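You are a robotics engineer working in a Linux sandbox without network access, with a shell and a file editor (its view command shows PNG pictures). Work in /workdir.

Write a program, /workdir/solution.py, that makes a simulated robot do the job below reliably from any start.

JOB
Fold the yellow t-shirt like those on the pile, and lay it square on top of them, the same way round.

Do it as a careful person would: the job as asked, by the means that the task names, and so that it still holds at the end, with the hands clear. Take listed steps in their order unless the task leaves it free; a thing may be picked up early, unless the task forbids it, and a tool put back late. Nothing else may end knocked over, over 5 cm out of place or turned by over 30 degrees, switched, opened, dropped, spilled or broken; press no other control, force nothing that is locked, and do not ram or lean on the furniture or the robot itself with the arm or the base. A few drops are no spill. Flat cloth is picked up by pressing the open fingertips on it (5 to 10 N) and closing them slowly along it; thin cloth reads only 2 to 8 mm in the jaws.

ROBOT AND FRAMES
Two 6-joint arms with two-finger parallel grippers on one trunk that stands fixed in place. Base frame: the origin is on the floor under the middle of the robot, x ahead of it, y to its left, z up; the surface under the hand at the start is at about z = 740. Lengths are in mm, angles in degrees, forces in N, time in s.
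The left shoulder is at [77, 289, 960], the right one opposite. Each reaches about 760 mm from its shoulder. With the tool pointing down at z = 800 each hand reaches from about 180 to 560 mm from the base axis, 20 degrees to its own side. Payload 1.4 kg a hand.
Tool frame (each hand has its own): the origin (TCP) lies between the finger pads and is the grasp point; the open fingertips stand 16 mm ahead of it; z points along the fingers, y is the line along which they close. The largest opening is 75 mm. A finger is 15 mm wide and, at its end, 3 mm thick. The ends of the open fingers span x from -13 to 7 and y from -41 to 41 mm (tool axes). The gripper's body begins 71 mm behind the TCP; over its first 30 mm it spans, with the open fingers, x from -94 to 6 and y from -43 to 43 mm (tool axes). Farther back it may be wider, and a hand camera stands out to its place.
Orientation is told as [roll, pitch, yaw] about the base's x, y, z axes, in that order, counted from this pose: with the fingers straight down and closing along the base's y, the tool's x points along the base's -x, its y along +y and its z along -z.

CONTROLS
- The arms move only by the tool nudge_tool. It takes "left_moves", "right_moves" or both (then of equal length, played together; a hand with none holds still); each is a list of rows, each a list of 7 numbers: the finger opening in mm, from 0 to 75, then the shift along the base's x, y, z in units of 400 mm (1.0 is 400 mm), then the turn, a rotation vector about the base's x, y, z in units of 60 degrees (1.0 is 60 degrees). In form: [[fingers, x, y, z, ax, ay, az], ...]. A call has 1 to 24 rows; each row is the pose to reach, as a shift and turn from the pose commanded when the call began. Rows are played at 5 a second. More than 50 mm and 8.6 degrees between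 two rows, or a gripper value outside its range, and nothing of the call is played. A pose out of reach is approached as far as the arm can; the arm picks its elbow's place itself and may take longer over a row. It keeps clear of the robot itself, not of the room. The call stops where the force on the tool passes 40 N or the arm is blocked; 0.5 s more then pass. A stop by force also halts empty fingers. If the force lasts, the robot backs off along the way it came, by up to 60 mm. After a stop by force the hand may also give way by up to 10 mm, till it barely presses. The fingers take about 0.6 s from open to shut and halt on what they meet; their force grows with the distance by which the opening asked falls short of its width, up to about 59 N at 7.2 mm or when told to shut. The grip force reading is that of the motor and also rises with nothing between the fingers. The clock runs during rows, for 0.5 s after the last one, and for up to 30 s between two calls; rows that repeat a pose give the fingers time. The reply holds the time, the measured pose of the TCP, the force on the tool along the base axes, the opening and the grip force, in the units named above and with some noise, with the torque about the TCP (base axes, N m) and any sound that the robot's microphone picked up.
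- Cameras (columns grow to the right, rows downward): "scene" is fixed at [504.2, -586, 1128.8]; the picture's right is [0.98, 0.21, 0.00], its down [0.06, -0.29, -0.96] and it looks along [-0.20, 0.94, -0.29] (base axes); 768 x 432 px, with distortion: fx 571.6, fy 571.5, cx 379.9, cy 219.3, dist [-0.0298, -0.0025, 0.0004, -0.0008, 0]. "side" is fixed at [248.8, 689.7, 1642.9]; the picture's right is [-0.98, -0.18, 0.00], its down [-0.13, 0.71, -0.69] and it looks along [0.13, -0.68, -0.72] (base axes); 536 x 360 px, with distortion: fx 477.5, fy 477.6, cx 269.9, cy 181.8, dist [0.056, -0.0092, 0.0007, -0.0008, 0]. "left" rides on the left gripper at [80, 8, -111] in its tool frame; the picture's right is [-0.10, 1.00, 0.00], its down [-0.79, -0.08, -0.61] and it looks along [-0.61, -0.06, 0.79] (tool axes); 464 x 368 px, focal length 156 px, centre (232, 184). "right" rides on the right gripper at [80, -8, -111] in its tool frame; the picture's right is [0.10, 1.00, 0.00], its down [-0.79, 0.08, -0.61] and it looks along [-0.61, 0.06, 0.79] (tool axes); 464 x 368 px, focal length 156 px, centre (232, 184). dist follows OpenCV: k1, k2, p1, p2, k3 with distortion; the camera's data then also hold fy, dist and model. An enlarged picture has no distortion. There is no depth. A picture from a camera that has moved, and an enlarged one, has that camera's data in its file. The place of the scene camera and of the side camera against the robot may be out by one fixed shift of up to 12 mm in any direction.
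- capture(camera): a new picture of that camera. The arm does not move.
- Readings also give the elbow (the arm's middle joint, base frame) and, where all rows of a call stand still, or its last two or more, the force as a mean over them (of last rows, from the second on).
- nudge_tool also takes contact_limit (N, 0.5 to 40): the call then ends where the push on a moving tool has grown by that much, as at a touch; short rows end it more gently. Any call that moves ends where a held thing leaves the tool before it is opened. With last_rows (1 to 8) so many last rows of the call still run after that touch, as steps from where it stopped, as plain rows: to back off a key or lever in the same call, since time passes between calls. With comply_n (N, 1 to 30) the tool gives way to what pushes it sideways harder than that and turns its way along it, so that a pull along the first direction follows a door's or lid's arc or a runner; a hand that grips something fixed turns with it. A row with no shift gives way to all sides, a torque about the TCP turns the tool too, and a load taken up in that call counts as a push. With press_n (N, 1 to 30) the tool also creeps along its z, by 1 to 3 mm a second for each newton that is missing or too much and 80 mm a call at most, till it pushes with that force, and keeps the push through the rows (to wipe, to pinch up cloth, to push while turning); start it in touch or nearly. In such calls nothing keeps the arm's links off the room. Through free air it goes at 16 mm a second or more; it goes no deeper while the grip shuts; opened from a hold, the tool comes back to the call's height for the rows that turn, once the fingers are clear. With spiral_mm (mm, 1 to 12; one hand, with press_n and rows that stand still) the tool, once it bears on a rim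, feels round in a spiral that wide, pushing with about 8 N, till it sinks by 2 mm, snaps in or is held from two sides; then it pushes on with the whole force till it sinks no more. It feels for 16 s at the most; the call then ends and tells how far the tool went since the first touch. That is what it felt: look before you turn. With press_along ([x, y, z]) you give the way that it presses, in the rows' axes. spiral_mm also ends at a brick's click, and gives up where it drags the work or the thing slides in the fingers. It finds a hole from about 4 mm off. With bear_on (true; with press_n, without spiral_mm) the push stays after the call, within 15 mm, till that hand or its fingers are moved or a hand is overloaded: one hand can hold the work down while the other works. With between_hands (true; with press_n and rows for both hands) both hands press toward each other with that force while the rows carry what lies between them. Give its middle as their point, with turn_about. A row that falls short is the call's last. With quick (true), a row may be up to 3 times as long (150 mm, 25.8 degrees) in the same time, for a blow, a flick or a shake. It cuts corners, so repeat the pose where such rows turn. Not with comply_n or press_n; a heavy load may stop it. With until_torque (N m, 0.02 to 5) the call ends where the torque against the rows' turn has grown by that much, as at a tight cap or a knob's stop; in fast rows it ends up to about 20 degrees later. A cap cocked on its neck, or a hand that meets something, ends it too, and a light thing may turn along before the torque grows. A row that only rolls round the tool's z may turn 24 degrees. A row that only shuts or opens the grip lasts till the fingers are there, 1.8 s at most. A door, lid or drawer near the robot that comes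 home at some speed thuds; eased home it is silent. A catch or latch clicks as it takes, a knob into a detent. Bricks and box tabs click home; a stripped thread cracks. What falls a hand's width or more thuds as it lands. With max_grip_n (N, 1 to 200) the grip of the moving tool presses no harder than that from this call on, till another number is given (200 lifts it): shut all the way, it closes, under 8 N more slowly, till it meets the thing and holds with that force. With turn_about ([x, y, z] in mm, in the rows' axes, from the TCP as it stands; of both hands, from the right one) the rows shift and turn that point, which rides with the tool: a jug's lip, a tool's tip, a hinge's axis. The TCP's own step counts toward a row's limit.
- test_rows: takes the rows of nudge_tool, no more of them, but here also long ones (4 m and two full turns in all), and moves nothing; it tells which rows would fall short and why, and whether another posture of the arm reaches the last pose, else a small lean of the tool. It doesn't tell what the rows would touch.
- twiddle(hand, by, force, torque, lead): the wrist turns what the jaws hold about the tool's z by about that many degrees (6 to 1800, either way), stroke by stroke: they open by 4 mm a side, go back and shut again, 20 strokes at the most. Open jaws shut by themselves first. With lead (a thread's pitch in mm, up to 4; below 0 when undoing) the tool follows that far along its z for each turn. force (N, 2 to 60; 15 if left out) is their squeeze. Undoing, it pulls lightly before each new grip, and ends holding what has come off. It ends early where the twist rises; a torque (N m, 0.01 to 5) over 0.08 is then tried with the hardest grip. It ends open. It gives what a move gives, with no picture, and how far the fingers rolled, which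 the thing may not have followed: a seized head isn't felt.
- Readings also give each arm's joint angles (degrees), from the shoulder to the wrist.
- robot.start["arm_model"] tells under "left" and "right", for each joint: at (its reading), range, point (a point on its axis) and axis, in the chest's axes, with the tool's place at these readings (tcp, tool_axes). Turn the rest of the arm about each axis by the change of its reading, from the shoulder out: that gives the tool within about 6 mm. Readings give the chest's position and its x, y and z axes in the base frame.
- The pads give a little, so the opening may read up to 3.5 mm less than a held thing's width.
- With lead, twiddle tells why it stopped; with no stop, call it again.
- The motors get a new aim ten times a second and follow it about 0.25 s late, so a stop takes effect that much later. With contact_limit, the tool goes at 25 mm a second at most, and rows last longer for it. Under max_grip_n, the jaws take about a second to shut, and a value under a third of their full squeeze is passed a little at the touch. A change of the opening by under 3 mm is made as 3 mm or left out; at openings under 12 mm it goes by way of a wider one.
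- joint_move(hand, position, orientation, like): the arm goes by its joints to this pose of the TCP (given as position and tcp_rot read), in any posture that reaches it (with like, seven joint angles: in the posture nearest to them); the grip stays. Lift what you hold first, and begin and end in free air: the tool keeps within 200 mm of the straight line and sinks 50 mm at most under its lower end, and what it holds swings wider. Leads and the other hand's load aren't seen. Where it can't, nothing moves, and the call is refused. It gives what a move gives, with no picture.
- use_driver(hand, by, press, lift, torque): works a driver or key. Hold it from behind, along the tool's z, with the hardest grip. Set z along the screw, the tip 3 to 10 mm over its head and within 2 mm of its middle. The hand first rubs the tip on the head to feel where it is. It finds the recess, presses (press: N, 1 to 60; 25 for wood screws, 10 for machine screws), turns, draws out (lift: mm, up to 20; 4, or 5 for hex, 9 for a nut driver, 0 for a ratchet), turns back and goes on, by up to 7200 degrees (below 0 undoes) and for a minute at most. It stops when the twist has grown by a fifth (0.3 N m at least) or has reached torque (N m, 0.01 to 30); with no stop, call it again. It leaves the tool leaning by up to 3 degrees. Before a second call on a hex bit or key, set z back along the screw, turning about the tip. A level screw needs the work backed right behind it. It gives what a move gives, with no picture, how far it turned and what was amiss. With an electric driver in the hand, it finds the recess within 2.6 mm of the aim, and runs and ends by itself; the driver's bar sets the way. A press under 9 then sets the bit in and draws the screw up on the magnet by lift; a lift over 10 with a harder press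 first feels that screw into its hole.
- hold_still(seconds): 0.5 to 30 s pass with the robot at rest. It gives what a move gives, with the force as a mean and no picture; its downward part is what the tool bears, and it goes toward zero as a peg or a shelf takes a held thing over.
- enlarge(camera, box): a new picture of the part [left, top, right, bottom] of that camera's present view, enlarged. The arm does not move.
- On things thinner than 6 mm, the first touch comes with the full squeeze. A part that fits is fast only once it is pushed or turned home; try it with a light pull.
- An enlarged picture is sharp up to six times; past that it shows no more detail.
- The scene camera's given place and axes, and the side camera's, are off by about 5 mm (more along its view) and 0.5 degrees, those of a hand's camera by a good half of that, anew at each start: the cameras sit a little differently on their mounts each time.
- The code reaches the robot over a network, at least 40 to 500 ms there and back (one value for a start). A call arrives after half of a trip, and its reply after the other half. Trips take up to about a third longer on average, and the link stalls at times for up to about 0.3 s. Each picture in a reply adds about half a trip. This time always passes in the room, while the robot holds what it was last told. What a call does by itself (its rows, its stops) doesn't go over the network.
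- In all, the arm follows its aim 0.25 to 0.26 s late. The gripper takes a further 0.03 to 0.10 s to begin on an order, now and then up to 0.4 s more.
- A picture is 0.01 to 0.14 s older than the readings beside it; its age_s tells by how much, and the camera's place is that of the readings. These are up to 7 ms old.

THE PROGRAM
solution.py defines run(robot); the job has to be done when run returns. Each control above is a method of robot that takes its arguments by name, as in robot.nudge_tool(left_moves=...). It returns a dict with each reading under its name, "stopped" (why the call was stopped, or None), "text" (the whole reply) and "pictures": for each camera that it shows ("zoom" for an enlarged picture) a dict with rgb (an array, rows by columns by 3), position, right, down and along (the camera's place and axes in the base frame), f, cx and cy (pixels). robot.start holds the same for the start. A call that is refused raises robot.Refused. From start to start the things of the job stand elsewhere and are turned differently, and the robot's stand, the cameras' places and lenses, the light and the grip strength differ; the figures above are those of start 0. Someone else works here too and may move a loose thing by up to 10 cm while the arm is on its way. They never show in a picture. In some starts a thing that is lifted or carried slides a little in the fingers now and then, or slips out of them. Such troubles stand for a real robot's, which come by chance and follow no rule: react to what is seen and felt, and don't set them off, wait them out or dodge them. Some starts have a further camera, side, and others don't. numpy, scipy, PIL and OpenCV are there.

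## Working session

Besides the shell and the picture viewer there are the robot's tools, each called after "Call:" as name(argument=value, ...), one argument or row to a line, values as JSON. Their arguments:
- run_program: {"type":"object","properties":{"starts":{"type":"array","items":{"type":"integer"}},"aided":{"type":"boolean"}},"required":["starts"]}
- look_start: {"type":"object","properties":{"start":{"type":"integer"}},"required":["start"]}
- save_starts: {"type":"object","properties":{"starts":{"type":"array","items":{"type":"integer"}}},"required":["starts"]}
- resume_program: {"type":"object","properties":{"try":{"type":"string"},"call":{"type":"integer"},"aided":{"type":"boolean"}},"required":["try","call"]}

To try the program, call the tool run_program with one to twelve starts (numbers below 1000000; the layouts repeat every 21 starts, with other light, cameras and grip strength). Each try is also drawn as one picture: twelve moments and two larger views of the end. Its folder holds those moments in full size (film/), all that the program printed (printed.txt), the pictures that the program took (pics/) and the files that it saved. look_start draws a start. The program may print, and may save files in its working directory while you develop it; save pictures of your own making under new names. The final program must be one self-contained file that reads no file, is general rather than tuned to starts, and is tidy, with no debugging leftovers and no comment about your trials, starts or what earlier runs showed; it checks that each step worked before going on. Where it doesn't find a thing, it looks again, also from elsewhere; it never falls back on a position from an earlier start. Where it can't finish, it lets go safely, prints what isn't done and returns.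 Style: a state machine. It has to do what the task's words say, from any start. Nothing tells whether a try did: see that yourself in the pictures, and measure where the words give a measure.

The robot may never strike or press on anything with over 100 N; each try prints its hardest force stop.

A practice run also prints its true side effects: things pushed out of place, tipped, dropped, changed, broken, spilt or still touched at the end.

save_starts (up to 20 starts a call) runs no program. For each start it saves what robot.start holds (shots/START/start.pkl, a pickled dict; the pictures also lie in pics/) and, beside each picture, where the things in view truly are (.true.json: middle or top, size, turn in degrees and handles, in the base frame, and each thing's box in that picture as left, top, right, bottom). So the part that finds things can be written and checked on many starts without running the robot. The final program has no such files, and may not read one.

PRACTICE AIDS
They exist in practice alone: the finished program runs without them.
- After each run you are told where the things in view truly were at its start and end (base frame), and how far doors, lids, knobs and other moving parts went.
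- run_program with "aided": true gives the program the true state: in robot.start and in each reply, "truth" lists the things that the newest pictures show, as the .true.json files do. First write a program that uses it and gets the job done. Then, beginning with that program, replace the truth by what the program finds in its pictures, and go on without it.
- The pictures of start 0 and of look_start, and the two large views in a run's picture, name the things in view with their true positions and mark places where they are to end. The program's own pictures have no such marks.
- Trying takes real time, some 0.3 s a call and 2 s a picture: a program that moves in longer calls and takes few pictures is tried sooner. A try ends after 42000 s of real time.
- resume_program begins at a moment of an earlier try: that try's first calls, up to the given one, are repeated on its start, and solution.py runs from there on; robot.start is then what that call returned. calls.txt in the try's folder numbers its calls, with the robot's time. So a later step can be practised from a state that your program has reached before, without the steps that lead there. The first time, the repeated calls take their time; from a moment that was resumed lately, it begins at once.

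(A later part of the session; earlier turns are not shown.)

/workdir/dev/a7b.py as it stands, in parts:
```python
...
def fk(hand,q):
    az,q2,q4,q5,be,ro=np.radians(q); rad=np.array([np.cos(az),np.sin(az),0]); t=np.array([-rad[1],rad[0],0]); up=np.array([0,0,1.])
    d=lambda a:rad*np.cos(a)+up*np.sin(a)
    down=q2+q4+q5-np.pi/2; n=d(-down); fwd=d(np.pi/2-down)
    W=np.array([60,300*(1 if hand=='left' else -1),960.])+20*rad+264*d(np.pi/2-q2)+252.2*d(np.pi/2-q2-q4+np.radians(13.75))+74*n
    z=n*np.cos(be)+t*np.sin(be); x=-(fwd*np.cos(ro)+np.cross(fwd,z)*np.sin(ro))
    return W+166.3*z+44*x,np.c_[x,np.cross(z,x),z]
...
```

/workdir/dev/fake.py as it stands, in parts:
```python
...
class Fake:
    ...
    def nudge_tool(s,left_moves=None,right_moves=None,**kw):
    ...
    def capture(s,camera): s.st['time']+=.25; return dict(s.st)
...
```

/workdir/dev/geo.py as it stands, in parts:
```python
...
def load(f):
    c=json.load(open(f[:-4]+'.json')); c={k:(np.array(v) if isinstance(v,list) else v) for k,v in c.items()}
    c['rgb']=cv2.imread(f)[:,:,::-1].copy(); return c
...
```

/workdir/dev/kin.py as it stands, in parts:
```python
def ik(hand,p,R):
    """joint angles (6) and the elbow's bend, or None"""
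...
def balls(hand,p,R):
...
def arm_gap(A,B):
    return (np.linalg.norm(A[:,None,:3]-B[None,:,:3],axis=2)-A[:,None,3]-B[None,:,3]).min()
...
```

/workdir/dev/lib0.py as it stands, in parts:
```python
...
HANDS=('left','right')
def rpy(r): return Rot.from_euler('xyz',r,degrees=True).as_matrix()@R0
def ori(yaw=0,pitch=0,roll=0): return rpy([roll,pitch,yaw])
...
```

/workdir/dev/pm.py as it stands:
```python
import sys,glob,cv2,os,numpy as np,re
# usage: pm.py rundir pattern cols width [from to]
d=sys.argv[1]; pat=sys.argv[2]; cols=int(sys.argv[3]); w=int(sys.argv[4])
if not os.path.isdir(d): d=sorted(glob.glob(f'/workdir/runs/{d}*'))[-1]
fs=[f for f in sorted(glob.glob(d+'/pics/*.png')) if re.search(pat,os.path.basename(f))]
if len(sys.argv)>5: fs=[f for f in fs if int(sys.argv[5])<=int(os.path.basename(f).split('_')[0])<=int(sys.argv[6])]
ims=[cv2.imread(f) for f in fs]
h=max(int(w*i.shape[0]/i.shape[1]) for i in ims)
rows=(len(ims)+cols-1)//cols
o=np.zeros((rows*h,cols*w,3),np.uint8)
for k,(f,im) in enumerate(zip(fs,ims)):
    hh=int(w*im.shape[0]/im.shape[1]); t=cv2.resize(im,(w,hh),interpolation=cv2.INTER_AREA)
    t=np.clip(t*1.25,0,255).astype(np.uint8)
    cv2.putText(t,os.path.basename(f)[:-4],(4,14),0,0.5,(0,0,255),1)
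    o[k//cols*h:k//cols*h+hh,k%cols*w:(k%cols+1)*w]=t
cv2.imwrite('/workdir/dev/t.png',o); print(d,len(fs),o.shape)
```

```bash
cd /workdir; for s in 1 3 4; do tail -22 runs/007_start$s/T.txt | grep -E "position|tcp_rot|reach|stop" | cut -c1-200; done; cat > dev/a7c.py <<'E'
exec(open('dev/lib0.py').read()); exec(open('dev/kin.py').read())
for yl,yr in ((0,0),(-90,90),(90,90),(30,-30),(-60,60)):
    print(yl,yr,[ (k,round(arm_gap(balls('left',[400,150-6*k,900],ori(yl)),balls('right',[400,-150,900],ori(yr)))),round(arm_gap(balls('left',[400,150-6*k,900],ori(yl)),balls('right',[400,-150+6*k,900],ori(yr))))) for k in (6,7,9,15,17,24)])
E
python3 dev/a7c.py; cat dev/fake.py; cat runs/006_start1/printed.txt | sed -n '/after zigzag/,$p' | cut -c1-200 | head -40
```

```text
left_position: [395.9, 99.5, 892.3]
left_tcp_rot: [1.0, 0.3, -148.9]
left hand out of reach, approached as far as the arm can: row 3 (row 3: the arm would meet the other arm; short by 8.0 mm and 0.0 degrees)
right_position: [406.7, -92.5, 896.5]
right_tcp_rot: [-0.2, -0.5, 90.2]
chest position: [-0.0, 0.0, 959.9]
left_position: [399.2, 102.8, 894.4]
left_tcp_rot: [0.0, -1.1, -60.7]
left hand out of reach, approached as far as the arm can: row 3 (row 3: the arm would meet the other arm; short by 11.0 mm and 0.0 degrees)
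right_position: [403.0, -121.2, 905.8]
right_tcp_rot: [-1.0, -1.8, 61.0]
right hand out of reach, approached as far as the arm can: row 3 (row 3: the arm would meet the other arm; short by 19.0 mm and 0.0 degrees)
chest position: [-0.3, 0.1, 959.9]
left_position: [396.9, 117.3, 889.2]
left_tcp_rot: [0.0, -0.6, -60.7]
left hand out of reach, approached as far as the arm can: row 3 (row 3: the arm would meet the other arm; short by 19.0 mm and 0.0 degrees)
right_position: [407.2, -108.4, 898.3]
right_tcp_rot: [-1.1, -1.0, 60.6]
right hand out of reach, approached as far as the arm can: row 3 (row 3: the arm would meet the other arm; short by 9.0 mm and 0.0 degrees)
chest position: [0.1, 0.1, 960.0]
0 0 [(6, 160, 121), (7, 154, 108), (9, 141, 82), (15, 102, 4), (17, 89, -21), (24, 44, -64)]
-90 90 [(6, 60, 22), (7, 54, 9), (9, 41, -17), (15, 3, -44), (17, -10, -68), (24, -52, -59)]
90 90 [(6, 67, 35), (7, 61, 26), (9, 50, 5), (15, 21, -41), (17, 11, -34), (24, -30, -64)]
30 -30 [(6, 132, 96), (7, 126, 84), (9, 114, 60), (15, 78, -12), (17, 66, -36), (24, 24, -65)]
-60 60 [(6, 64, 28), (7, 58, 16), (9, 46, -8), (15, 10, -57), (17, -2, -56), (24, -39, -52)]
"""dry run of solution.py: kinematic fake robot that checks row limits, reach and clearance"""
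import sys,pickle,json,glob,copy,numpy as np
G={}; exec(open('/workdir/solution.py').read(),G)
K={}; exec(open('/workdir/dev/lib0.py').read(),K); exec(open('/workdir/dev/kin.py').read(),K)
Rot=K['Rot']
class Fake:
    class Refused(Exception): pass
    def __init__(s,i,truths=None):
        s.start=pickle.load(open(f'/workdir/shots/{i}/start.pkl','rb'))
        th={}
        for f in glob.glob(f'/workdir/shots/{i}/pics/*.true.json'):
            for t in json.load(open(f))['things']: th[(t['name'],tuple(t['centre']))]=t
        s.start['truth']=list(th.values()); s.st=dict(s.start); s.n=0; s.truths=truths
        s.p={h:np.array(s.st[h+'_position']) for h in K['HANDS']}; s.R={h:K['rpy'](s.st[h+'_tcp_rot']) for h in K['HANDS']}
    def nudge_tool(s,left_moves=None,right_moves=None,**kw):
        s.n+=1; M={h:m for h,m in (('left',left_moves),('right',right_moves)) if m}
        p0=dict(s.p); R0=dict(s.R); worst=[99,99,99,999]
        for k in range(len(next(iter(M.values())))):
            for h,m in M.items():
                r=m[k]; p=p0[h]+400*np.array(r[1:4]); R=Rot.from_rotvec(60*np.array(r[4:]),degrees=True).as_matrix()@R0[h]
                assert np.linalg.norm(p-s.p[h])<=50 and np.degrees(Rot.from_matrix(R@s.R[h].T).magnitude())<=8.6 and 0<=r[0]<=75
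                s.p[h]=p; s.R[h]=R; s.st[h+'_finger_gap']=max(r[0],4)
            B={h:K['balls'](h,s.p[h],s.R[h]) for h in s.p}
            worst=np.minimum(worst,[K['margin']('left',s.p['left'],s.R['left']),K['margin']('right',s.p['right'],s.R['right']),min(K['bar_gap'](B[h]) for h in B),K['arm_gap'](B['left'],B['right'])])
            s.st['time']+=.2
        s.st['time']+=.75
        if min(worst[:2])<0 or min(worst[2:])<5: print('!!! call',s.n,worst,s.p,file=sys.stderr)
        for h in s.p:
            s.st[h+'_position']=list(s.p[h]); s.st[h+'_tcp_rot']=list(np.round(Rot.from_matrix(s.R[h]@K['R0']).as_euler('xyz',degrees=True),1))
        if s.truths: s.truths(s)
        return dict(s.st)
    def capture(s,camera): s.st['time']+=.25; return dict(s.st)
    def enlarge(s,**k): return dict(s.st)
    def hold_still(s,**k): return dict(s.st)
def truths(s):
    if s.n>=8:
        U,V=K['uv'](-60); O=np.array([450.,110])-223*U; P=lambda a,b:list(O+a*U+b*V)+[742]
        s.st['truth']=[dict(name='yellow t-shirt',own_corners=[P(0,166),P(0,-166),P(346,-252),P(346,252)],neck=P(434.6,0))]+[t for t in s.start['truth'] if t['name']!='yellow t-shirt']
if __name__=='__main__':
    for i in sys.argv[1:]:
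        print('start',i,file=sys.stderr); f=Fake(int(i),truths); G['run'](f); print('time',f.st['time'],file=sys.stderr)
--- after zigzag wall 43
 t=66.5 left p=[310.7 202.  998.6] cmd=[ 310.  200. 1000.] rot=[0.8, -5.6, -21.3] F=[-6.0, 1.3, -4.2] gap=74.9 gf=0.1 stop=None
 t=66.5 right p=[ 310.4 -118.4  989.3] cmd=[ 310. -120. 1000.] rot=[0.3, -3.6, 18.8] F=[0.8, -0.8, -3.4] gap=74.9 gf=0.0 stop=None
after zigzag {'centre': [451.0, 101.0, 751.0], 'top_z': 783.0, 'own_corners': [[369.0, 317.0, 742.0], [306.0, 263.0, 742.0], [504.0, -2.0, 758.0], [458.0, 32.0, 741.0]], 'lies_open': 0.45, 'neck': [53
mid [425.5 131.5] -60.96601330899773
--- hover wall 5
 t=71.9 left p=[495.2 169.6 788.8] cmd=[491.6 168.2 774.9] rot=[0.0, 4.5, 28.2] F=[0.4, -0.3, 2.7] gap=55.4 gf=0.1 stop=None
 t=71.9 right p=[354.1  93.2 783.9] cmd=[353.8  91.7 772.9] rot=[0.7, -30.1, 29.5] F=[0.7, -0.8, 2.6] gap=55.2 gf=0.0 stop=None
--- pressed wall 11
 t=73.5 left p=[495.1 168.6 759.6] cmd=[489.2 167.3 740.9] rot=[-0.2, 4.6, 28.3] F=[4.1, -0.6, 5.0] gap=55.2 gf=0.0 stop=None
 t=73.5 right p=[354.7  94.9 757.9] cmd=[353.6  90.7 738.9] rot=[0.7, -30.1, 29.5] F=[-1.3, -1.0, 9.5] gap=55.0 gf=0.1 stop=None
--- closed wall 28
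 t=75.5 left p=[495.6 165.8 759.5] cmd=[489.2 167.3 740.9] rot=[-1.0, 4.9, 28.3] F=[1.85, -0.11, 4.81] gap=4.6 gf=49.7 stop=None
 t=75.5 right p=[354.8 102.8 757.1] cmd=[353.6  90.7 738.9] rot=[2.5, -31.2, 28.7] F=[-0.63, -0.33, 6.08] gap=0.0 gf=39.2 stop=None
   tip left [494.5 164.9 743.6] want [490.2 167.4]
   tip right [361.7 107.4 743.4] want [360.8  95.6]
--- h half up wall 51
 t=78.3 left p=[487.9 170.1 865.4] cmd=[490.9 170.3 885.8] rot=[-5.9, 6.4, 28.5] F=[-0.3, -0.8, -3.5] gap=4.6 gf=50.3 stop=None
 t=78.3 right p=[353.9  96.7 866.1] cmd=[352.5  93.2 883.7] rot=[-8.1, -29.0, 33.0] F=[1.6, -0.2, -3.5] gap=0.0 gf=38.5 stop=None
--- h up wall 35
 t=81.0 left p=[492.4 179.1 996.6] cmd=[ 586.6   81.2 1006.8] rot=[-21.7, 3.0, 27.7] F=[-2.3, -0.9, -4.0] gap=4.3 gf=50.3 stop=None
 t=81.0 right p=[350.4  87.4 986.7] cmd=[ 508.6  -56.7 1005.3] rot=[-20.9, -31.1, 38.9] F=[-2.2, -11.4, -5.4] gap=0.0 gf=38.4 stop=None
 {'centre': [475.0, 165.0, 857.0], 'top_z': 995.0, 'own_corners': [[502.0, 192.0, 805.0], [448.0, 223.0, 746.0], [510.0, 158.0, 807.0], [439.0, 171.0, 794.0]], 'lies_open': 0.14, 'neck': [524.0, 145.0
--- h down wall 103
 t=87.3 left p=[337.6 257.2 825.4] cmd=[385.6 197.2 763.7] rot=[-4.0, 16.8, 30.6] F=[2.8, -0.2, 0.3] gap=4.3 gf=50.1 stop=None
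 t=87.3 right p=[206.3 182.3 817.4] cmd=[306.7  59.9 761.6] rot=[2.4, -23.6, 28.2] F=[0.0, -0.5, 3.2] gap=0.0 gf=38.2 stop=None
 {'centre': [387.0, 197.0, 768.0], 'top_z': 832.0, 'own_corners': [[430.0, 192.0, 743.0], [415.0, 243.0, 742.0], [460.0, 172.0, 762.0], [388.0, 167.0, 741.0]], 'lies_open': 0.24, 'neck': [491.0, 138.0
--- after half wall 49
 t=94.0 left p=[293.1 264.1 984.6] cmd=[ 310.  200. 1000.] rot=[2.8, 12.1, -8.7] F=[0.0, 0.8, -3.9] gap=56.4 gf=0.1 stop=None
 t=94.0 right p=[199.   71.4 973.9] cmd=[ 310. -120. 1000.] rot=[0.8, -6.8, 4.6] F=[0.3, 1.7, -1.3] gap=55.7 gf=0.0 stop=None
after half {'centre': [387.0, 197.0, 767.0], 'top_z': 829.0, 'own_corners': [[430.0, 192.0, 742.0], [415.0, 243.0, 742.0], [461.0, 171.0, 762.0], [388.0, 167.0, 741.0]], 'lies_open': 0.24, 'neck': [49
```

```bash
cd /workdir; cat >> dev/a7b.py <<'E'
print()
def jac(h,q):
    p,R=fk(h,q); J=[]
    for j in range(6):
        e=np.zeros(6); e[j]=.01; p2,R2=fk(h,q+e); J.append(np.r_[(p2-p)/1000,Rot.from_matrix(R2@R.T).as_rotvec()]/np.radians(.01))
    return np.array(J).T
for s in range(6):
    D=pickle.load(open(f'runs/007_start{s}/D.pkl','rb'))
    for h in HANDS:
        X=[];Y=[]
        for d in D:
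            r=d['r']; qm=ik(h,np.array(r[h+'_position']),rpy(r[h+'_tcp_rot'])); qc=ik(h,*d['c1'][h])
            X.append(np.radians(qc-qm)); Y.append(-jac(h,qm).T@np.r_[r.get(h+'_mean force',r[h+'_ft_force']),r[h+'_moment']])
        X=np.array(X);Y=np.array(Y); k=(X*Y).sum(0)/(X*X).sum(0)
        print(s,h[0],k,np.round(Y.std(0),2).tolist(),np.round((Y-X*k).std(0),2).tolist())
E
python3 dev/a7b.py | tail -12
```

```text
0 l [ 33.2 -14.1 104.9 -37.2   1.5   4.2] [0.26, 1.14, 2.21, 1.75, 0.16, 0.23] [0.18, 1.07, 1.17, 1.61, 0.16, 0.21]
0 r [ 41.2 -31.9 108.4 -31.    1.    4.7] [0.38, 0.79, 2.08, 1.48, 0.16, 0.23] [0.28, 0.53, 0.88, 1.36, 0.16, 0.21]
1 l [ 28.6 -27.  101.3 -36.2   2.6   3. ] [0.32, 1.16, 2.38, 1.82, 0.17, 0.23] [0.23, 1.01, 1.4, 1.66, 0.17, 0.23]
1 r [ 32.5 -30.6 121.4 -56.4   1.3   3.1] [0.37, 1.09, 2.32, 1.85, 0.16, 0.22] [0.31, 0.8, 1.22, 1.54, 0.16, 0.21]
2 l [ 39.8 -14.3  99.6 -18.4   0.7   5.4] [0.37, 1.14, 2.16, 1.66, 0.18, 0.18] [0.21, 1.09, 1.28, 1.63, 0.18, 0.15]
2 r [ 36.3 -37.7 112.5 -42.1   0.4   2.3] [0.33, 1.26, 2.63, 2.16, 0.14, 0.25] [0.25, 0.82, 1.41, 1.9, 0.14, 0.25]
3 l [ 27.9 -35.3 103.5 -28.5   2.4   5.3] [0.38, 1.08, 2.17, 1.62, 0.16, 0.21] [0.34, 0.87, 0.81, 1.54, 0.15, 0.2]
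3 r [ 30.8 -34.1  99.2 -38.2   4.7   1.9] [0.28, 1.02, 2.23, 1.77, 0.17, 0.22] [0.21, 0.71, 1.26, 1.62, 0.16, 0.21]
4 l [ 52.2 -26.7  98.2 -61.6   1.1   4.6] [0.53, 1.29, 2.51, 2.15, 0.19, 0.29] [0.36, 1.06, 1.42, 1.87, 0.19, 0.28]
4 r [ 31.8 -25.9 105.7 -17.2   0.3   3.5] [0.4, 1.19, 2.39, 1.9, 0.16, 0.17] [0.33, 1.03, 1.33, 1.86, 0.16, 0.17]
5 l [ 43.6 -32.6 115.9 -52.1  -0.4   3.7] [0.38, 1.18, 2.43, 1.85, 0.18, 0.21] [0.22, 0.96, 0.95, 1.64, 0.18, 0.2]
5 r [ 45.9 -26.2 114.7 -57.9   1.6   7.2] [0.35, 1.13, 2.34, 1.93, 0.16, 0.25] [0.23, 0.91, 1.12, 1.56, 0.16, 0.21]
```

```bash
cd /workdir; cat >> dev/a7b.py <<'E'
print()
for s in range(3):
    D=pickle.load(open(f'runs/007_start{s}/D.pkl','rb'))
    for h in HANDS:
      for mode in (0,1,2):
        X=[];Y=[]
        for d in D:
            r=d['r']; qm=ik(h,np.array(r[h+'_position']),rpy(r[h+'_tcp_rot'])); qc=ik(h,*d['c1'][h]); J=jac(h,qm)
            A=[np.linalg.pinv(J[:3].T),np.linalg.inv(J.T)[:3],np.c_[np.linalg.inv(J[:3,:3].T),np.zeros((3,3))]][mode]
            X.append(-A*np.radians(qc-qm)); Y.append(r.get(h+'_mean force',r[h+'_ft_force']))
        X=np.vstack(X);Y=np.concatenate(Y); k=np.linalg.lstsq(X,Y,rcond=None)[0]
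        print(s,h[0],mode,k,np.round(Y.std(),2),np.round((Y-X@k).std(),2))
E
python3 dev/a7b.py | tail -18
```

```text
0 l 0 [ 45.9  38.8 184.2   0.6  -8.7  29.8] 4.52 2.62
0 l 1 [37.6 40.7 22.8  8.9  7.7  3.7] 4.52 1.89
0 l 2 [47.6 29.7 55.1  0.   0.   0. ] 4.52 2.92
0 r 0 [ 63.2  26.4 180.3   5.5  -1.8   7.2] 3.97 1.91
0 r 1 [47.2 42.5 34.9  0.2 -1.9  0.2] 3.97 1.09
0 r 2 [49.8 -0.1 74.9  0.   0.   0. ] 3.97 2.45
1 l 0 [ 40.1  35.6 189.5  12.5  -0.3  24.8] 4.8 2.91
1 l 1 [35.8 39.9 28.1 -7.4 40.8 -1.2] 4.8 2.26
1 l 2 [33.5 18.1 59.5  0.   0.   0. ] 4.8 3.35
1 r 0 [ 52.9  25.1 215.1 -11.3  -2.4 -41.9] 4.78 2.66
1 r 1 [32.5 43.5 17.5  9.6 15.4  2.8] 4.78 1.98
1 r 2 [36.3 11.8 74.6  0.   0.   0. ] 4.78 3.12
2 l 0 [ 49.7  37.1 169.5   1.7  -2.4  88.2] 4.32 2.85
2 l 1 [44.9 42.3 29.3 -1.2  8.2  0.1] 4.32 1.65
2 l 2 [46.9 30.7 51.1  0.   0.   0. ] 4.32 3.08
2 r 0 [ 45.2  33.5 231.7  16.7 -18.5  21.6] 5.44 3.01
2 r 1 [ 35.6  47.6  20.4 -11.4  29.    5.4] 5.44 2.28
2 r 2 [38.9  7.6 71.1  0.   0.   0. ] 5.44 3.52
```

```bash
cd /workdir; python3 dev/pm.py 006_start14 'left|right' 4 464; cp dev/t.png dev/t2.png; python3 dev/pm.py 007_start3 'left|right' 4 464; python3 -c "
import cv2,numpy as np
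a=cv2.imread('dev/t2.png');b=cv2.imread('dev/t.png');cv2.imwrite('dev/t.png',np.vstack([a[:736],b[:736]]))"
```

```text
/workdir/runs/006_start14 16 (1472, 1856, 3)
/workdir/runs/007_start3 12 (1104, 1856, 3)
```

View /workdir/dev/t.png

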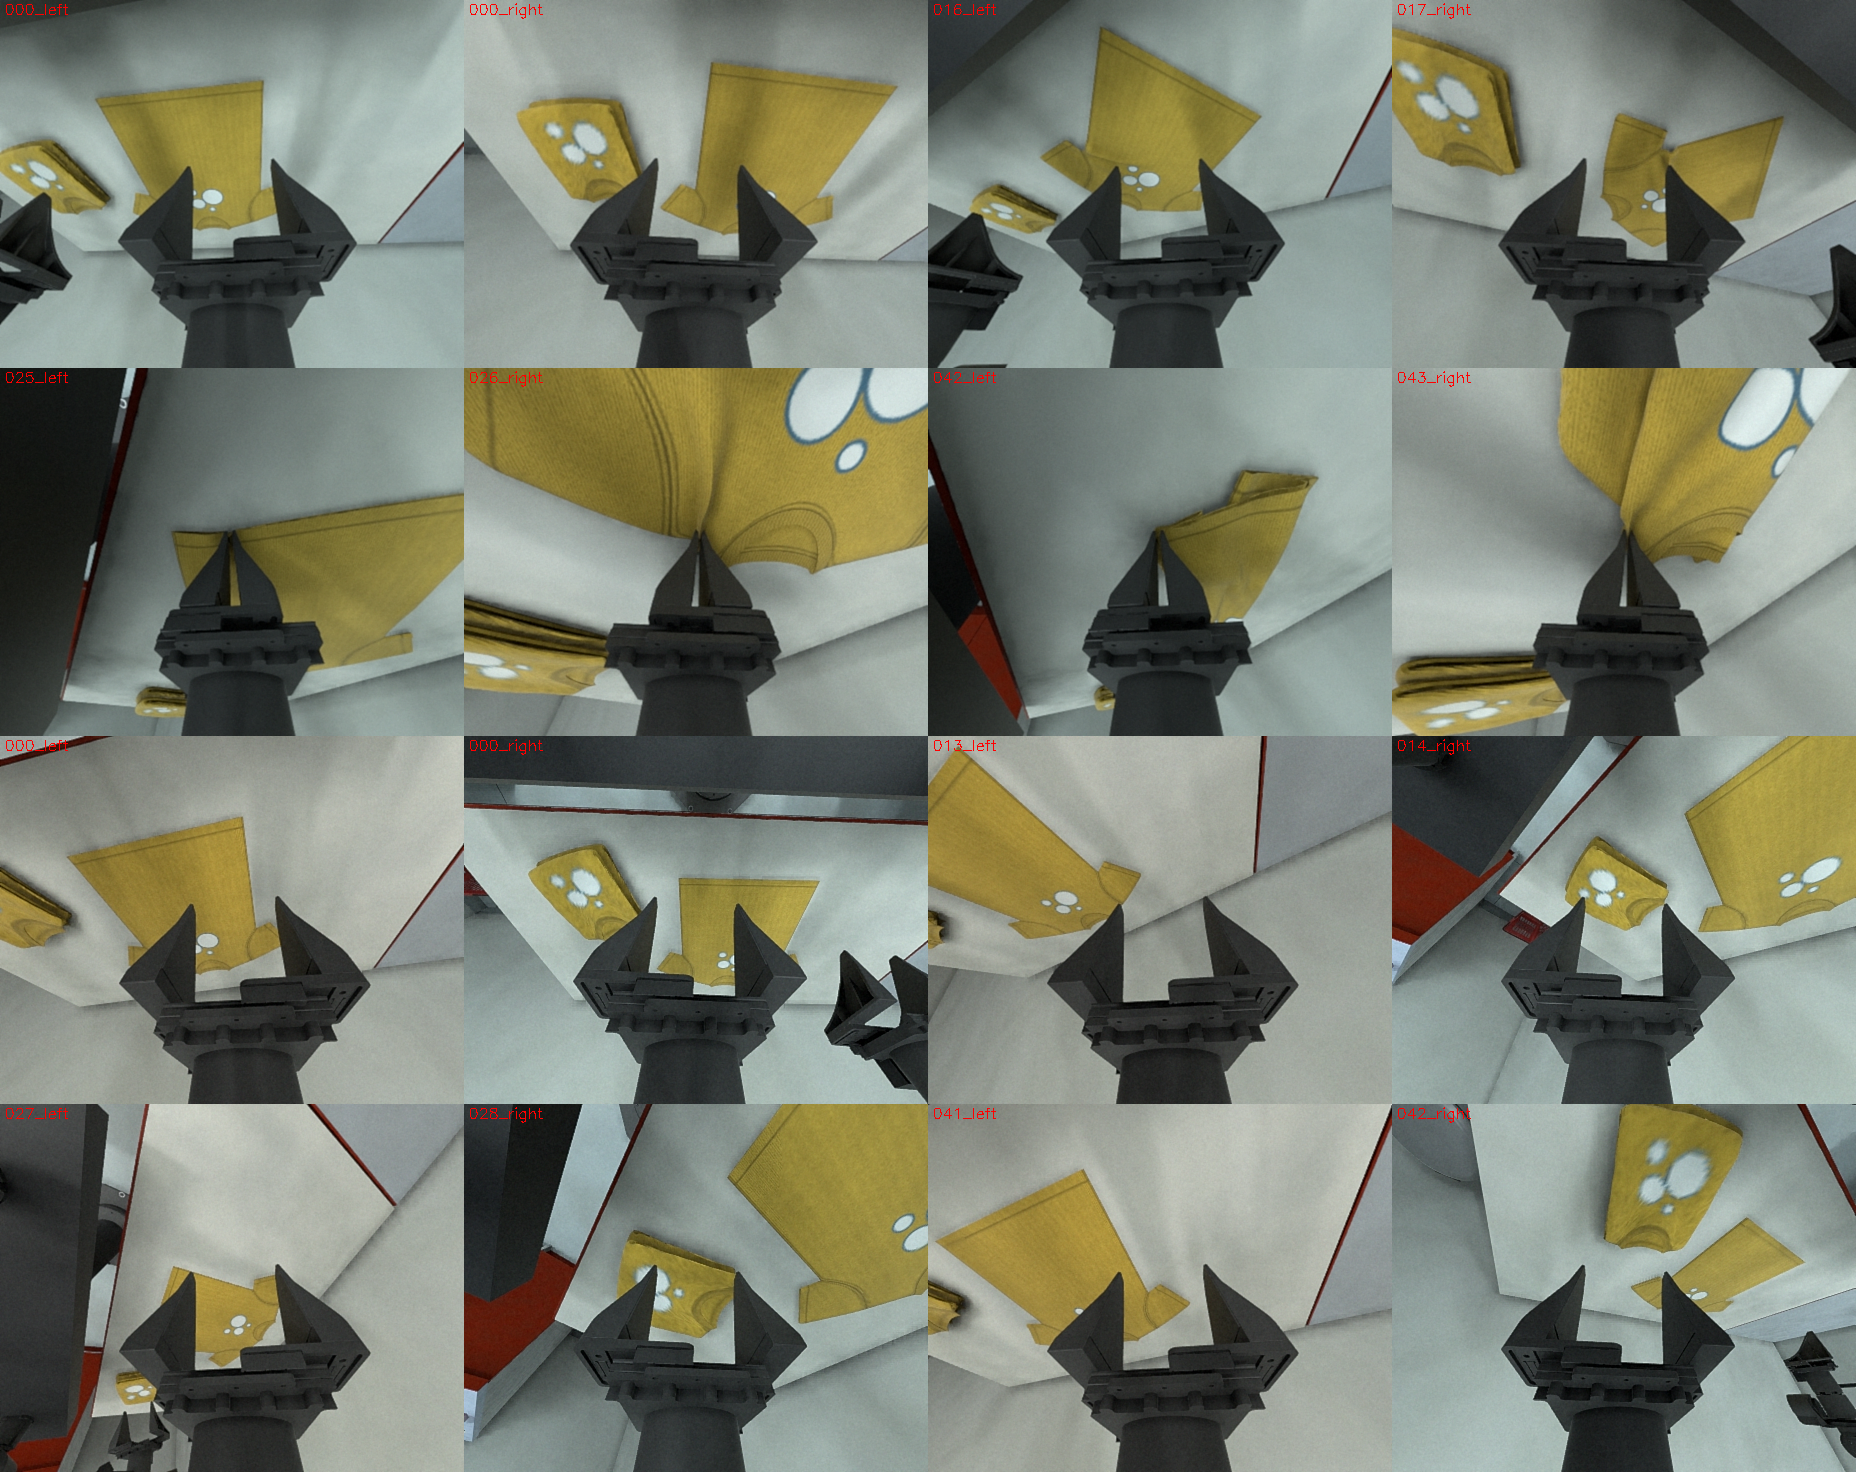

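```bash
cd /workdir; cat > dev/core.py <<'E'
from dataclasses import dataclass, replace

import cv2
import numpy as np
from scipy import ndimage
from scipy.optimize import least_squares
from scipy.spatial.transform import Rotation

HANDS = ("left", "right")
TABLE = 740.0
UP = np.array([0.0, 0.0, 1.0])


# ---------------------------------------------------------------- geometry

def axes(heading):
    """Unit vectors along a heading and to its left."""
    c, s = np.cos(np.radians(heading)), np.sin(np.radians(heading))
    return np.array([c, s]), np.array([-s, c])


def heading_of(d):
    return float(np.degrees(np.arctan2(d[1], d[0])))


def wrap(angle):
    return (angle + 180.0) % 360.0 - 180.0


def above(xy, height):
    return np.array([xy[0], xy[1], TABLE + height])


def from_rpy(rpy):
    return Rotation.from_euler("xyz", rpy, degrees=True).as_matrix() @ np.diag([-1.0, 1.0, -1.0])


def facing(yaw, forward=0.0):
    """Tool pointing down, turned by yaw, with the fingers leaning forward."""
    return from_rpy([0.0, -forward, yaw])


def turned(rot, yaw):
    return Rotation.from_euler("z", yaw, degrees=True).as_matrix() @ rot


def leaned(rot, toward, angle):
    """The tool tilted so that its fingers lean toward a level direction."""
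    axis = np.cross(-UP, [toward[0], toward[1], 0.0]) / np.hypot(toward[0], toward[1])
    return Rotation.from_rotvec(axis * angle, degrees=True).as_matrix() @ rot


def turn_between(a, b):
    return Rotation.from_matrix(b @ a.T).as_rotvec(degrees=True)


def blend(a, b, t):
    return Rotation.from_rotvec(turn_between(a, b) * t, degrees=True).as_matrix() @ a


@dataclass(frozen=True)
class Frame:
    """A place and a heading on the table."""
    origin: np.ndarray
    heading: float

    def at(self, ahead, left):
        u, v = axes(self.heading)
        return self.origin + np.multiply.outer(ahead, u) + np.multiply.outer(left, v)

    def local(self, xy):
        return (np.asarray(xy)[..., :2] - self.origin) @ np.array(axes(self.heading)).T

    def shifted(self, ahead=0.0, left=0.0):
        return Frame(self.at(ahead, left), self.heading)


# -------------------------------------------------------------- kinematics

SHOULDER = {"left": np.array([60.0, 300.0, 960.0]), "right": np.array([60.0, -300.0, 960.0])}
UPPER_ARM, FOREARM, WRIST, ELBOW_OFFSET = 264.0, 252.2, 74.0, 13.75
TIP_AHEAD = 16.0
WRIST_TO_TIP = np.array([44.0, 0.0, 166.3 + TIP_AHEAD])
JOINT_LAG = np.array([0.35, 1.3, 1.05, 1.0, 0.87, 0.9])           # degrees, from friction
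JOINT_STIFFNESS = np.array([42.0, 42.0, 28.0, 10.0, 10.0, 10.0])  # N m / rad
CROSSBAR = np.array([[-80.0, -430.0, 805.0], [162.0, 430.0, 862.0]])
TOOL_BALLS = np.array(
    [[0, 25, -16, 12], [0, -25, -16, 12], [88, 0, -137, 22], [45, 0, -136, 12],
     [-44, 0, -146, 34], [-44, 0, -186, 34], [-25, 22, -66, 20], [-25, -22, -66, 20]]
    + [[x, y, -102, 19] for x in (-78, -44, -10) for y in (-27, 27)], float)


def slope(azimuth, elevation):
    a, e = np.radians([azimuth, elevation])
    return np.array([np.cos(a) * np.cos(e), np.sin(a) * np.cos(e), np.sin(e)])


def joints_for(hand, tip, rot):
    """Joint angles that put the fingertips there; a far pose gives a straight arm."""
    wrist = tip - rot @ WRIST_TO_TIP - SHOULDER[hand]
    azimuth, z = heading_of(wrist), rot[:, 2]
    out = slope(azimuth, 0)
    sway = np.degrees(np.arcsin(np.clip(z @ slope(azimuth + 90, 0), -1, 1)))
    down = heading_of([z @ out, -z[2]])
    r, h = (wrist - WRIST * slope(azimuth, -down)) @ np.array([out, UP]).T - [20.0, 0.0]
    cos_bend = (r * r + h * h - UPPER_ARM ** 2 - FOREARM ** 2) / (2 * UPPER_ARM * FOREARM)
    bend = np.arccos(np.clip(cos_bend, -1, 1))
    shoulder = 90 - heading_of([r, h]) - heading_of([UPPER_ARM + FOREARM * np.cos(bend), FOREARM * np.sin(bend)])
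    elbow = np.degrees(bend) + ELBOW_OFFSET
    front = slope(azimuth, 90 - down)
    roll = heading_of([-rot[:, 0] @ front, -rot[:, 0] @ np.cross(front, z)])
    return np.array([azimuth, shoulder, elbow, down + 90 - shoulder - elbow, sway, roll])


def links(hand, q):
    """Elbow, end of the forearm, wrist, fingertips and the tool's axes at these joint angles."""
    down = q[1] + q[2] + q[3] - 90
    elbow = SHOULDER[hand] + 20 * slope(q[0], 0) + UPPER_ARM * slope(q[0], 90 - q[1])
    fore = elbow + FOREARM * slope(q[0], 90 - q[1] - q[2] + ELBOW_OFFSET)
    wrist = fore + WRIST * slope(q[0], -down)
    sway, roll = np.radians(q[4:])
    front = slope(q[0], 90 - down)
    z = slope(q[0], -down) * np.cos(sway) + slope(q[0] + 90, 0) * np.sin(sway)
    x = -front * np.cos(roll) - np.cross(front, z) * np.sin(roll)
    rot = np.column_stack([x, np.cross(z, x), z])
    return elbow, fore, wrist, wrist + rot @ WRIST_TO_TIP, rot


def joint_room(hand, tip, rot):
    """Degrees left to the nearest joint limit or to a stretched elbow."""
    q = joints_for(hand, tip, rot)
    return min(118 - q[1], q[1] + 88, q[2] - ELBOW_OFFSET - 20, 175 - q[2],
               88 - abs(q[3]), 88 - abs(q[4]), 118 - abs(q[5]))


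def body_balls(hand, tip, rot):
    """Balls (x, y, z, radius) that cover the hand and the forearm."""
    q = joints_for(hand, tip, rot)
    elbow, fore, wrist = links(hand, q)[:3]
    arm = [wrist + 45 * slope(q[0], 180 - q[1] - q[2] - q[3]), (wrist + fore) / 2]
    arm += [elbow + (fore - elbow) * t for t in np.linspace(0, 1, 5)]
    return np.vstack([np.column_stack([tip + TOOL_BALLS[:, :3] @ rot.T, TOOL_BALLS[:, 3]]),
                      np.column_stack([arm, np.full(len(arm), 36.0)])])


def crossbar_gap(balls):
    outside = np.maximum(np.maximum(CROSSBAR[0] - balls[:, :3], balls[:, :3] - CROSSBAR[1]), 0)
    return (np.linalg.norm(outside, axis=1) - balls[:, 3]).min()


def arms_gap(a, b):
    return (np.linalg.norm(a[:, None, :3] - b[None, :, :3], axis=2) - a[:, None, 3] - b[None, :, 3]).min()


def in_reach(hand, tip, rot, room=5.0):
    """The orientation leaned away from the shoulder as little as it takes to reach the place."""
    for angle in range(0, 72, 2):
        tilted = leaned(rot, tip - SHOULDER[hand], angle)
        if joint_room(hand, tip, tilted) >= room:
            return tilted
    return rot


def give_for(hand, q, force):
    """Joint offsets that make the soft arm put this force on the fingertips."""
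    tip = links(hand, q)[3]
    lever = np.array([links(hand, q + step)[3] - tip for step in 0.01 * np.eye(6)]) / np.radians(0.01) / 1000
    return np.degrees(lever @ force / JOINT_STIFFNESS)


# -------------------------------------------------------------------- arms

@dataclass(frozen=True)
class Pose:
    """Where the fingertips are to be, their opening and their push on what lies below."""
    tip: np.ndarray
    rot: np.ndarray
    gap: float
    push: float = 0.0

    def toward(self, other, t):
        return Pose(self.tip + (other.tip - self.tip) * t, blend(self.rot, other.rot, t),
                    self.gap + (other.gap - self.gap) * t, self.push + (other.push - self.push) * t)


class Halted(Exception):
    """A move did not run to its end."""


class Arms:
    """Plays paths of fingertip poses, leading each joint by what friction holds it back."""

    def __init__(self, robot):
        self.robot, self.reading = robot, robot.start
        self.pose, self.sent, self.lead = {}, {}, {}
        for hand in HANDS:
            self.adopt(hand, min(self.opening(hand), 75.0))

    def rot(self, hand):
        return from_rpy(self.reading[hand + "_tcp_rot"])

    def tip(self, hand):
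        return np.array(self.reading[hand + "_position"]) + TIP_AHEAD * self.rot(hand)[:, 2]

    def opening(self, hand):
        return self.reading[hand + "_finger_gap"]

    def adopt(self, hand, gap):
        self.pose[hand] = self.sent[hand] = Pose(self.tip(hand), self.rot(hand), gap)
        self.lead[hand] = np.zeros(6)

    def change(self, hand, shift=(0, 0, 0), **fields):
        return replace(self.pose[hand], **{"tip": self.pose[hand].tip + shift, **fields})

    def move(self, paths, step=40.0, turn=6.5, hold=0):
        """paths: for each hand a pose or a list of poses; the hands pass them together."""
        paths = {h: p if isinstance(p, list) else [p] for h, p in paths.items()}
        rows = []
        for goals in zip(*paths.values()):
            legs = {h: (self.pose[h], goal) for h, goal in zip(paths, goals)}
            count = self.row_count(legs, step, turn)
            for k in range(1, count + 1):
                aims = {h: self.aim(h, a.toward(b, k / count)) for h, (a, b) in legs.items()}
                jumps = {h: ((rows[-1] if rows else self.sent)[h], aims[h]) for h in aims}
                parts = self.row_count(jumps, 49.0, 8.5)
                rows += [{h: a.toward(b, j / parts) for h, (a, b) in jumps.items()} for j in range(1, parts + 1)]
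        rows += rows[-1:] * hold
        for first in range(0, len(rows), 24):
            self.play(rows[first:first + 24])

    @staticmethod
    def row_count(legs, step, turn):
        return int(max(1, *(np.ceil(max(np.linalg.norm(tcp(b) - tcp(a)) / step,
                                        np.linalg.norm(turn_between(a.rot, b.rot)) / turn))
                            for a, b in legs.values())))

    def aim(self, hand, pose):
        """The command that brings the hand to this pose from the one before."""
        q = joints_for(hand, pose.tip, pose.rot)
        moved = q - joints_for(hand, self.pose[hand].tip, self.pose[hand].rot)
        self.lead[hand] = np.clip(self.lead[hand] + moved / 0.25, -1, 1)
        self.pose[hand] = pose
        q = q + self.lead[hand] * JOINT_LAG + give_for(hand, q, -pose.push * UP)
        q[2] = max(q[2], ELBOW_OFFSET + 14)
        return Pose(*links(hand, q)[3:], pose.gap)

    def play(self, rows):
        moves = {h + "_moves": [[float(x) for x in (row[h].gap, *(tcp(row[h]) - tcp(self.sent[h])) / 400,
                                                    *turn_between(self.sent[h].rot, row[h].rot) / 60)]
                                for row in rows] for h in rows[0]}
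        self.reading = self.robot.nudge_tool(**moves)
        self.sent.update(rows[-1])
        if self.reading["stopped"] or "out of reach" in self.reading["text"]:
            for hand in rows[0]:
                self.adopt(hand, rows[-1][hand].gap)
            raise Halted(self.reading["stopped"] or "a pose was out of reach")


def tcp(pose):
    return pose.tip - TIP_AHEAD * pose.rot[:, 2]
E
cat > dev/dbg.py <<'E'
import time,pickle
np.set_printoptions(precision=1,suppress=True,linewidth=170)
T0=[time.time()]
def note(*a):
    with open('log.txt','a') as f: print(*a,file=f)
def log(A,tag,hands=HANDS):
    t=time.time(); L=A.reading; note(f'--- {tag} t={L["time"]} wall {t-T0[0]:.0f}'); T0[0]=t
    for h in hands: note(f"   {h[0]} tip={A.tip(h)} err={A.tip(h)-A.pose[h].tip} F={L.get(h+'_mean force',L[h+'_ft_force'])} gap={A.opening(h)} gf={L[h+'_grip_force']}")
def truth(A,tag=None,name='yellow t-shirt'):
    ts=[t for t in A.reading.get('truth',[]) if t['name']==name]
    if ts and tag: note(tag,{k:v for k,v in ts[-1].items() if k not in('name','corners','box')})
    return ts[-1] if ts else None
def snap(A,*cams):
    for c in cams:
        if c in A.robot.start['pictures'] or c!='side':
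            try: r=A.robot.capture(camera=c)
            except A.robot.Refused: continue
            if 'truth' in r: A.reading=dict(A.reading,truth=r['truth'])
KEYS=[310.6,267.6,353.3,353.8,291.6,305.4,281.7,300.6,281.4,358.3,268.5,330.0,358.6,267.2,314.2,269.9,333.3,308.1,310.8,257.3,262.4]
def layout(robot): return int(np.argmin(np.abs(np.array(KEYS)-robot.start['left_position'][0])))
E
python3 - <<'E'
import pickle
for s in (0,21,42,1,22,2,23):
    d=pickle.load(open(f'/workdir/shots/{s}/start.pkl','rb')); print(s,d['left_position'],d['right_position'],list(d['pictures']))
E
```

```text
0 [310.6, 114.4, 991.7] [321.4, -89.4, 950.9] ['scene', 'right', 'left', 'side']
21 [249.4, 106.8, 1018.4] [311.8, -116.8, 950.5] ['scene', 'right', 'left', 'side']
42 [367.6, 210.6, 950.6] [311.3, -117.1, 950.5] ['scene', 'right', 'left', 'side']
1 [267.6, 39.5, 953.4] [321.7, -231.8, 1022.3] ['scene', 'right', 'left', 'side']
22 [271.2, 37.7, 952.0] [330.9, -216.9, 976.2] ['scene', 'right', 'left', 'side']
2 [353.3, 178.4, 950.2] [307.3, -123.9, 970.9] ['scene', 'right', 'left', 'side']
23 [349.8, 186.7, 950.6] [259.2, -79.8, 978.4] ['scene', 'right', 'left', 'side']
```

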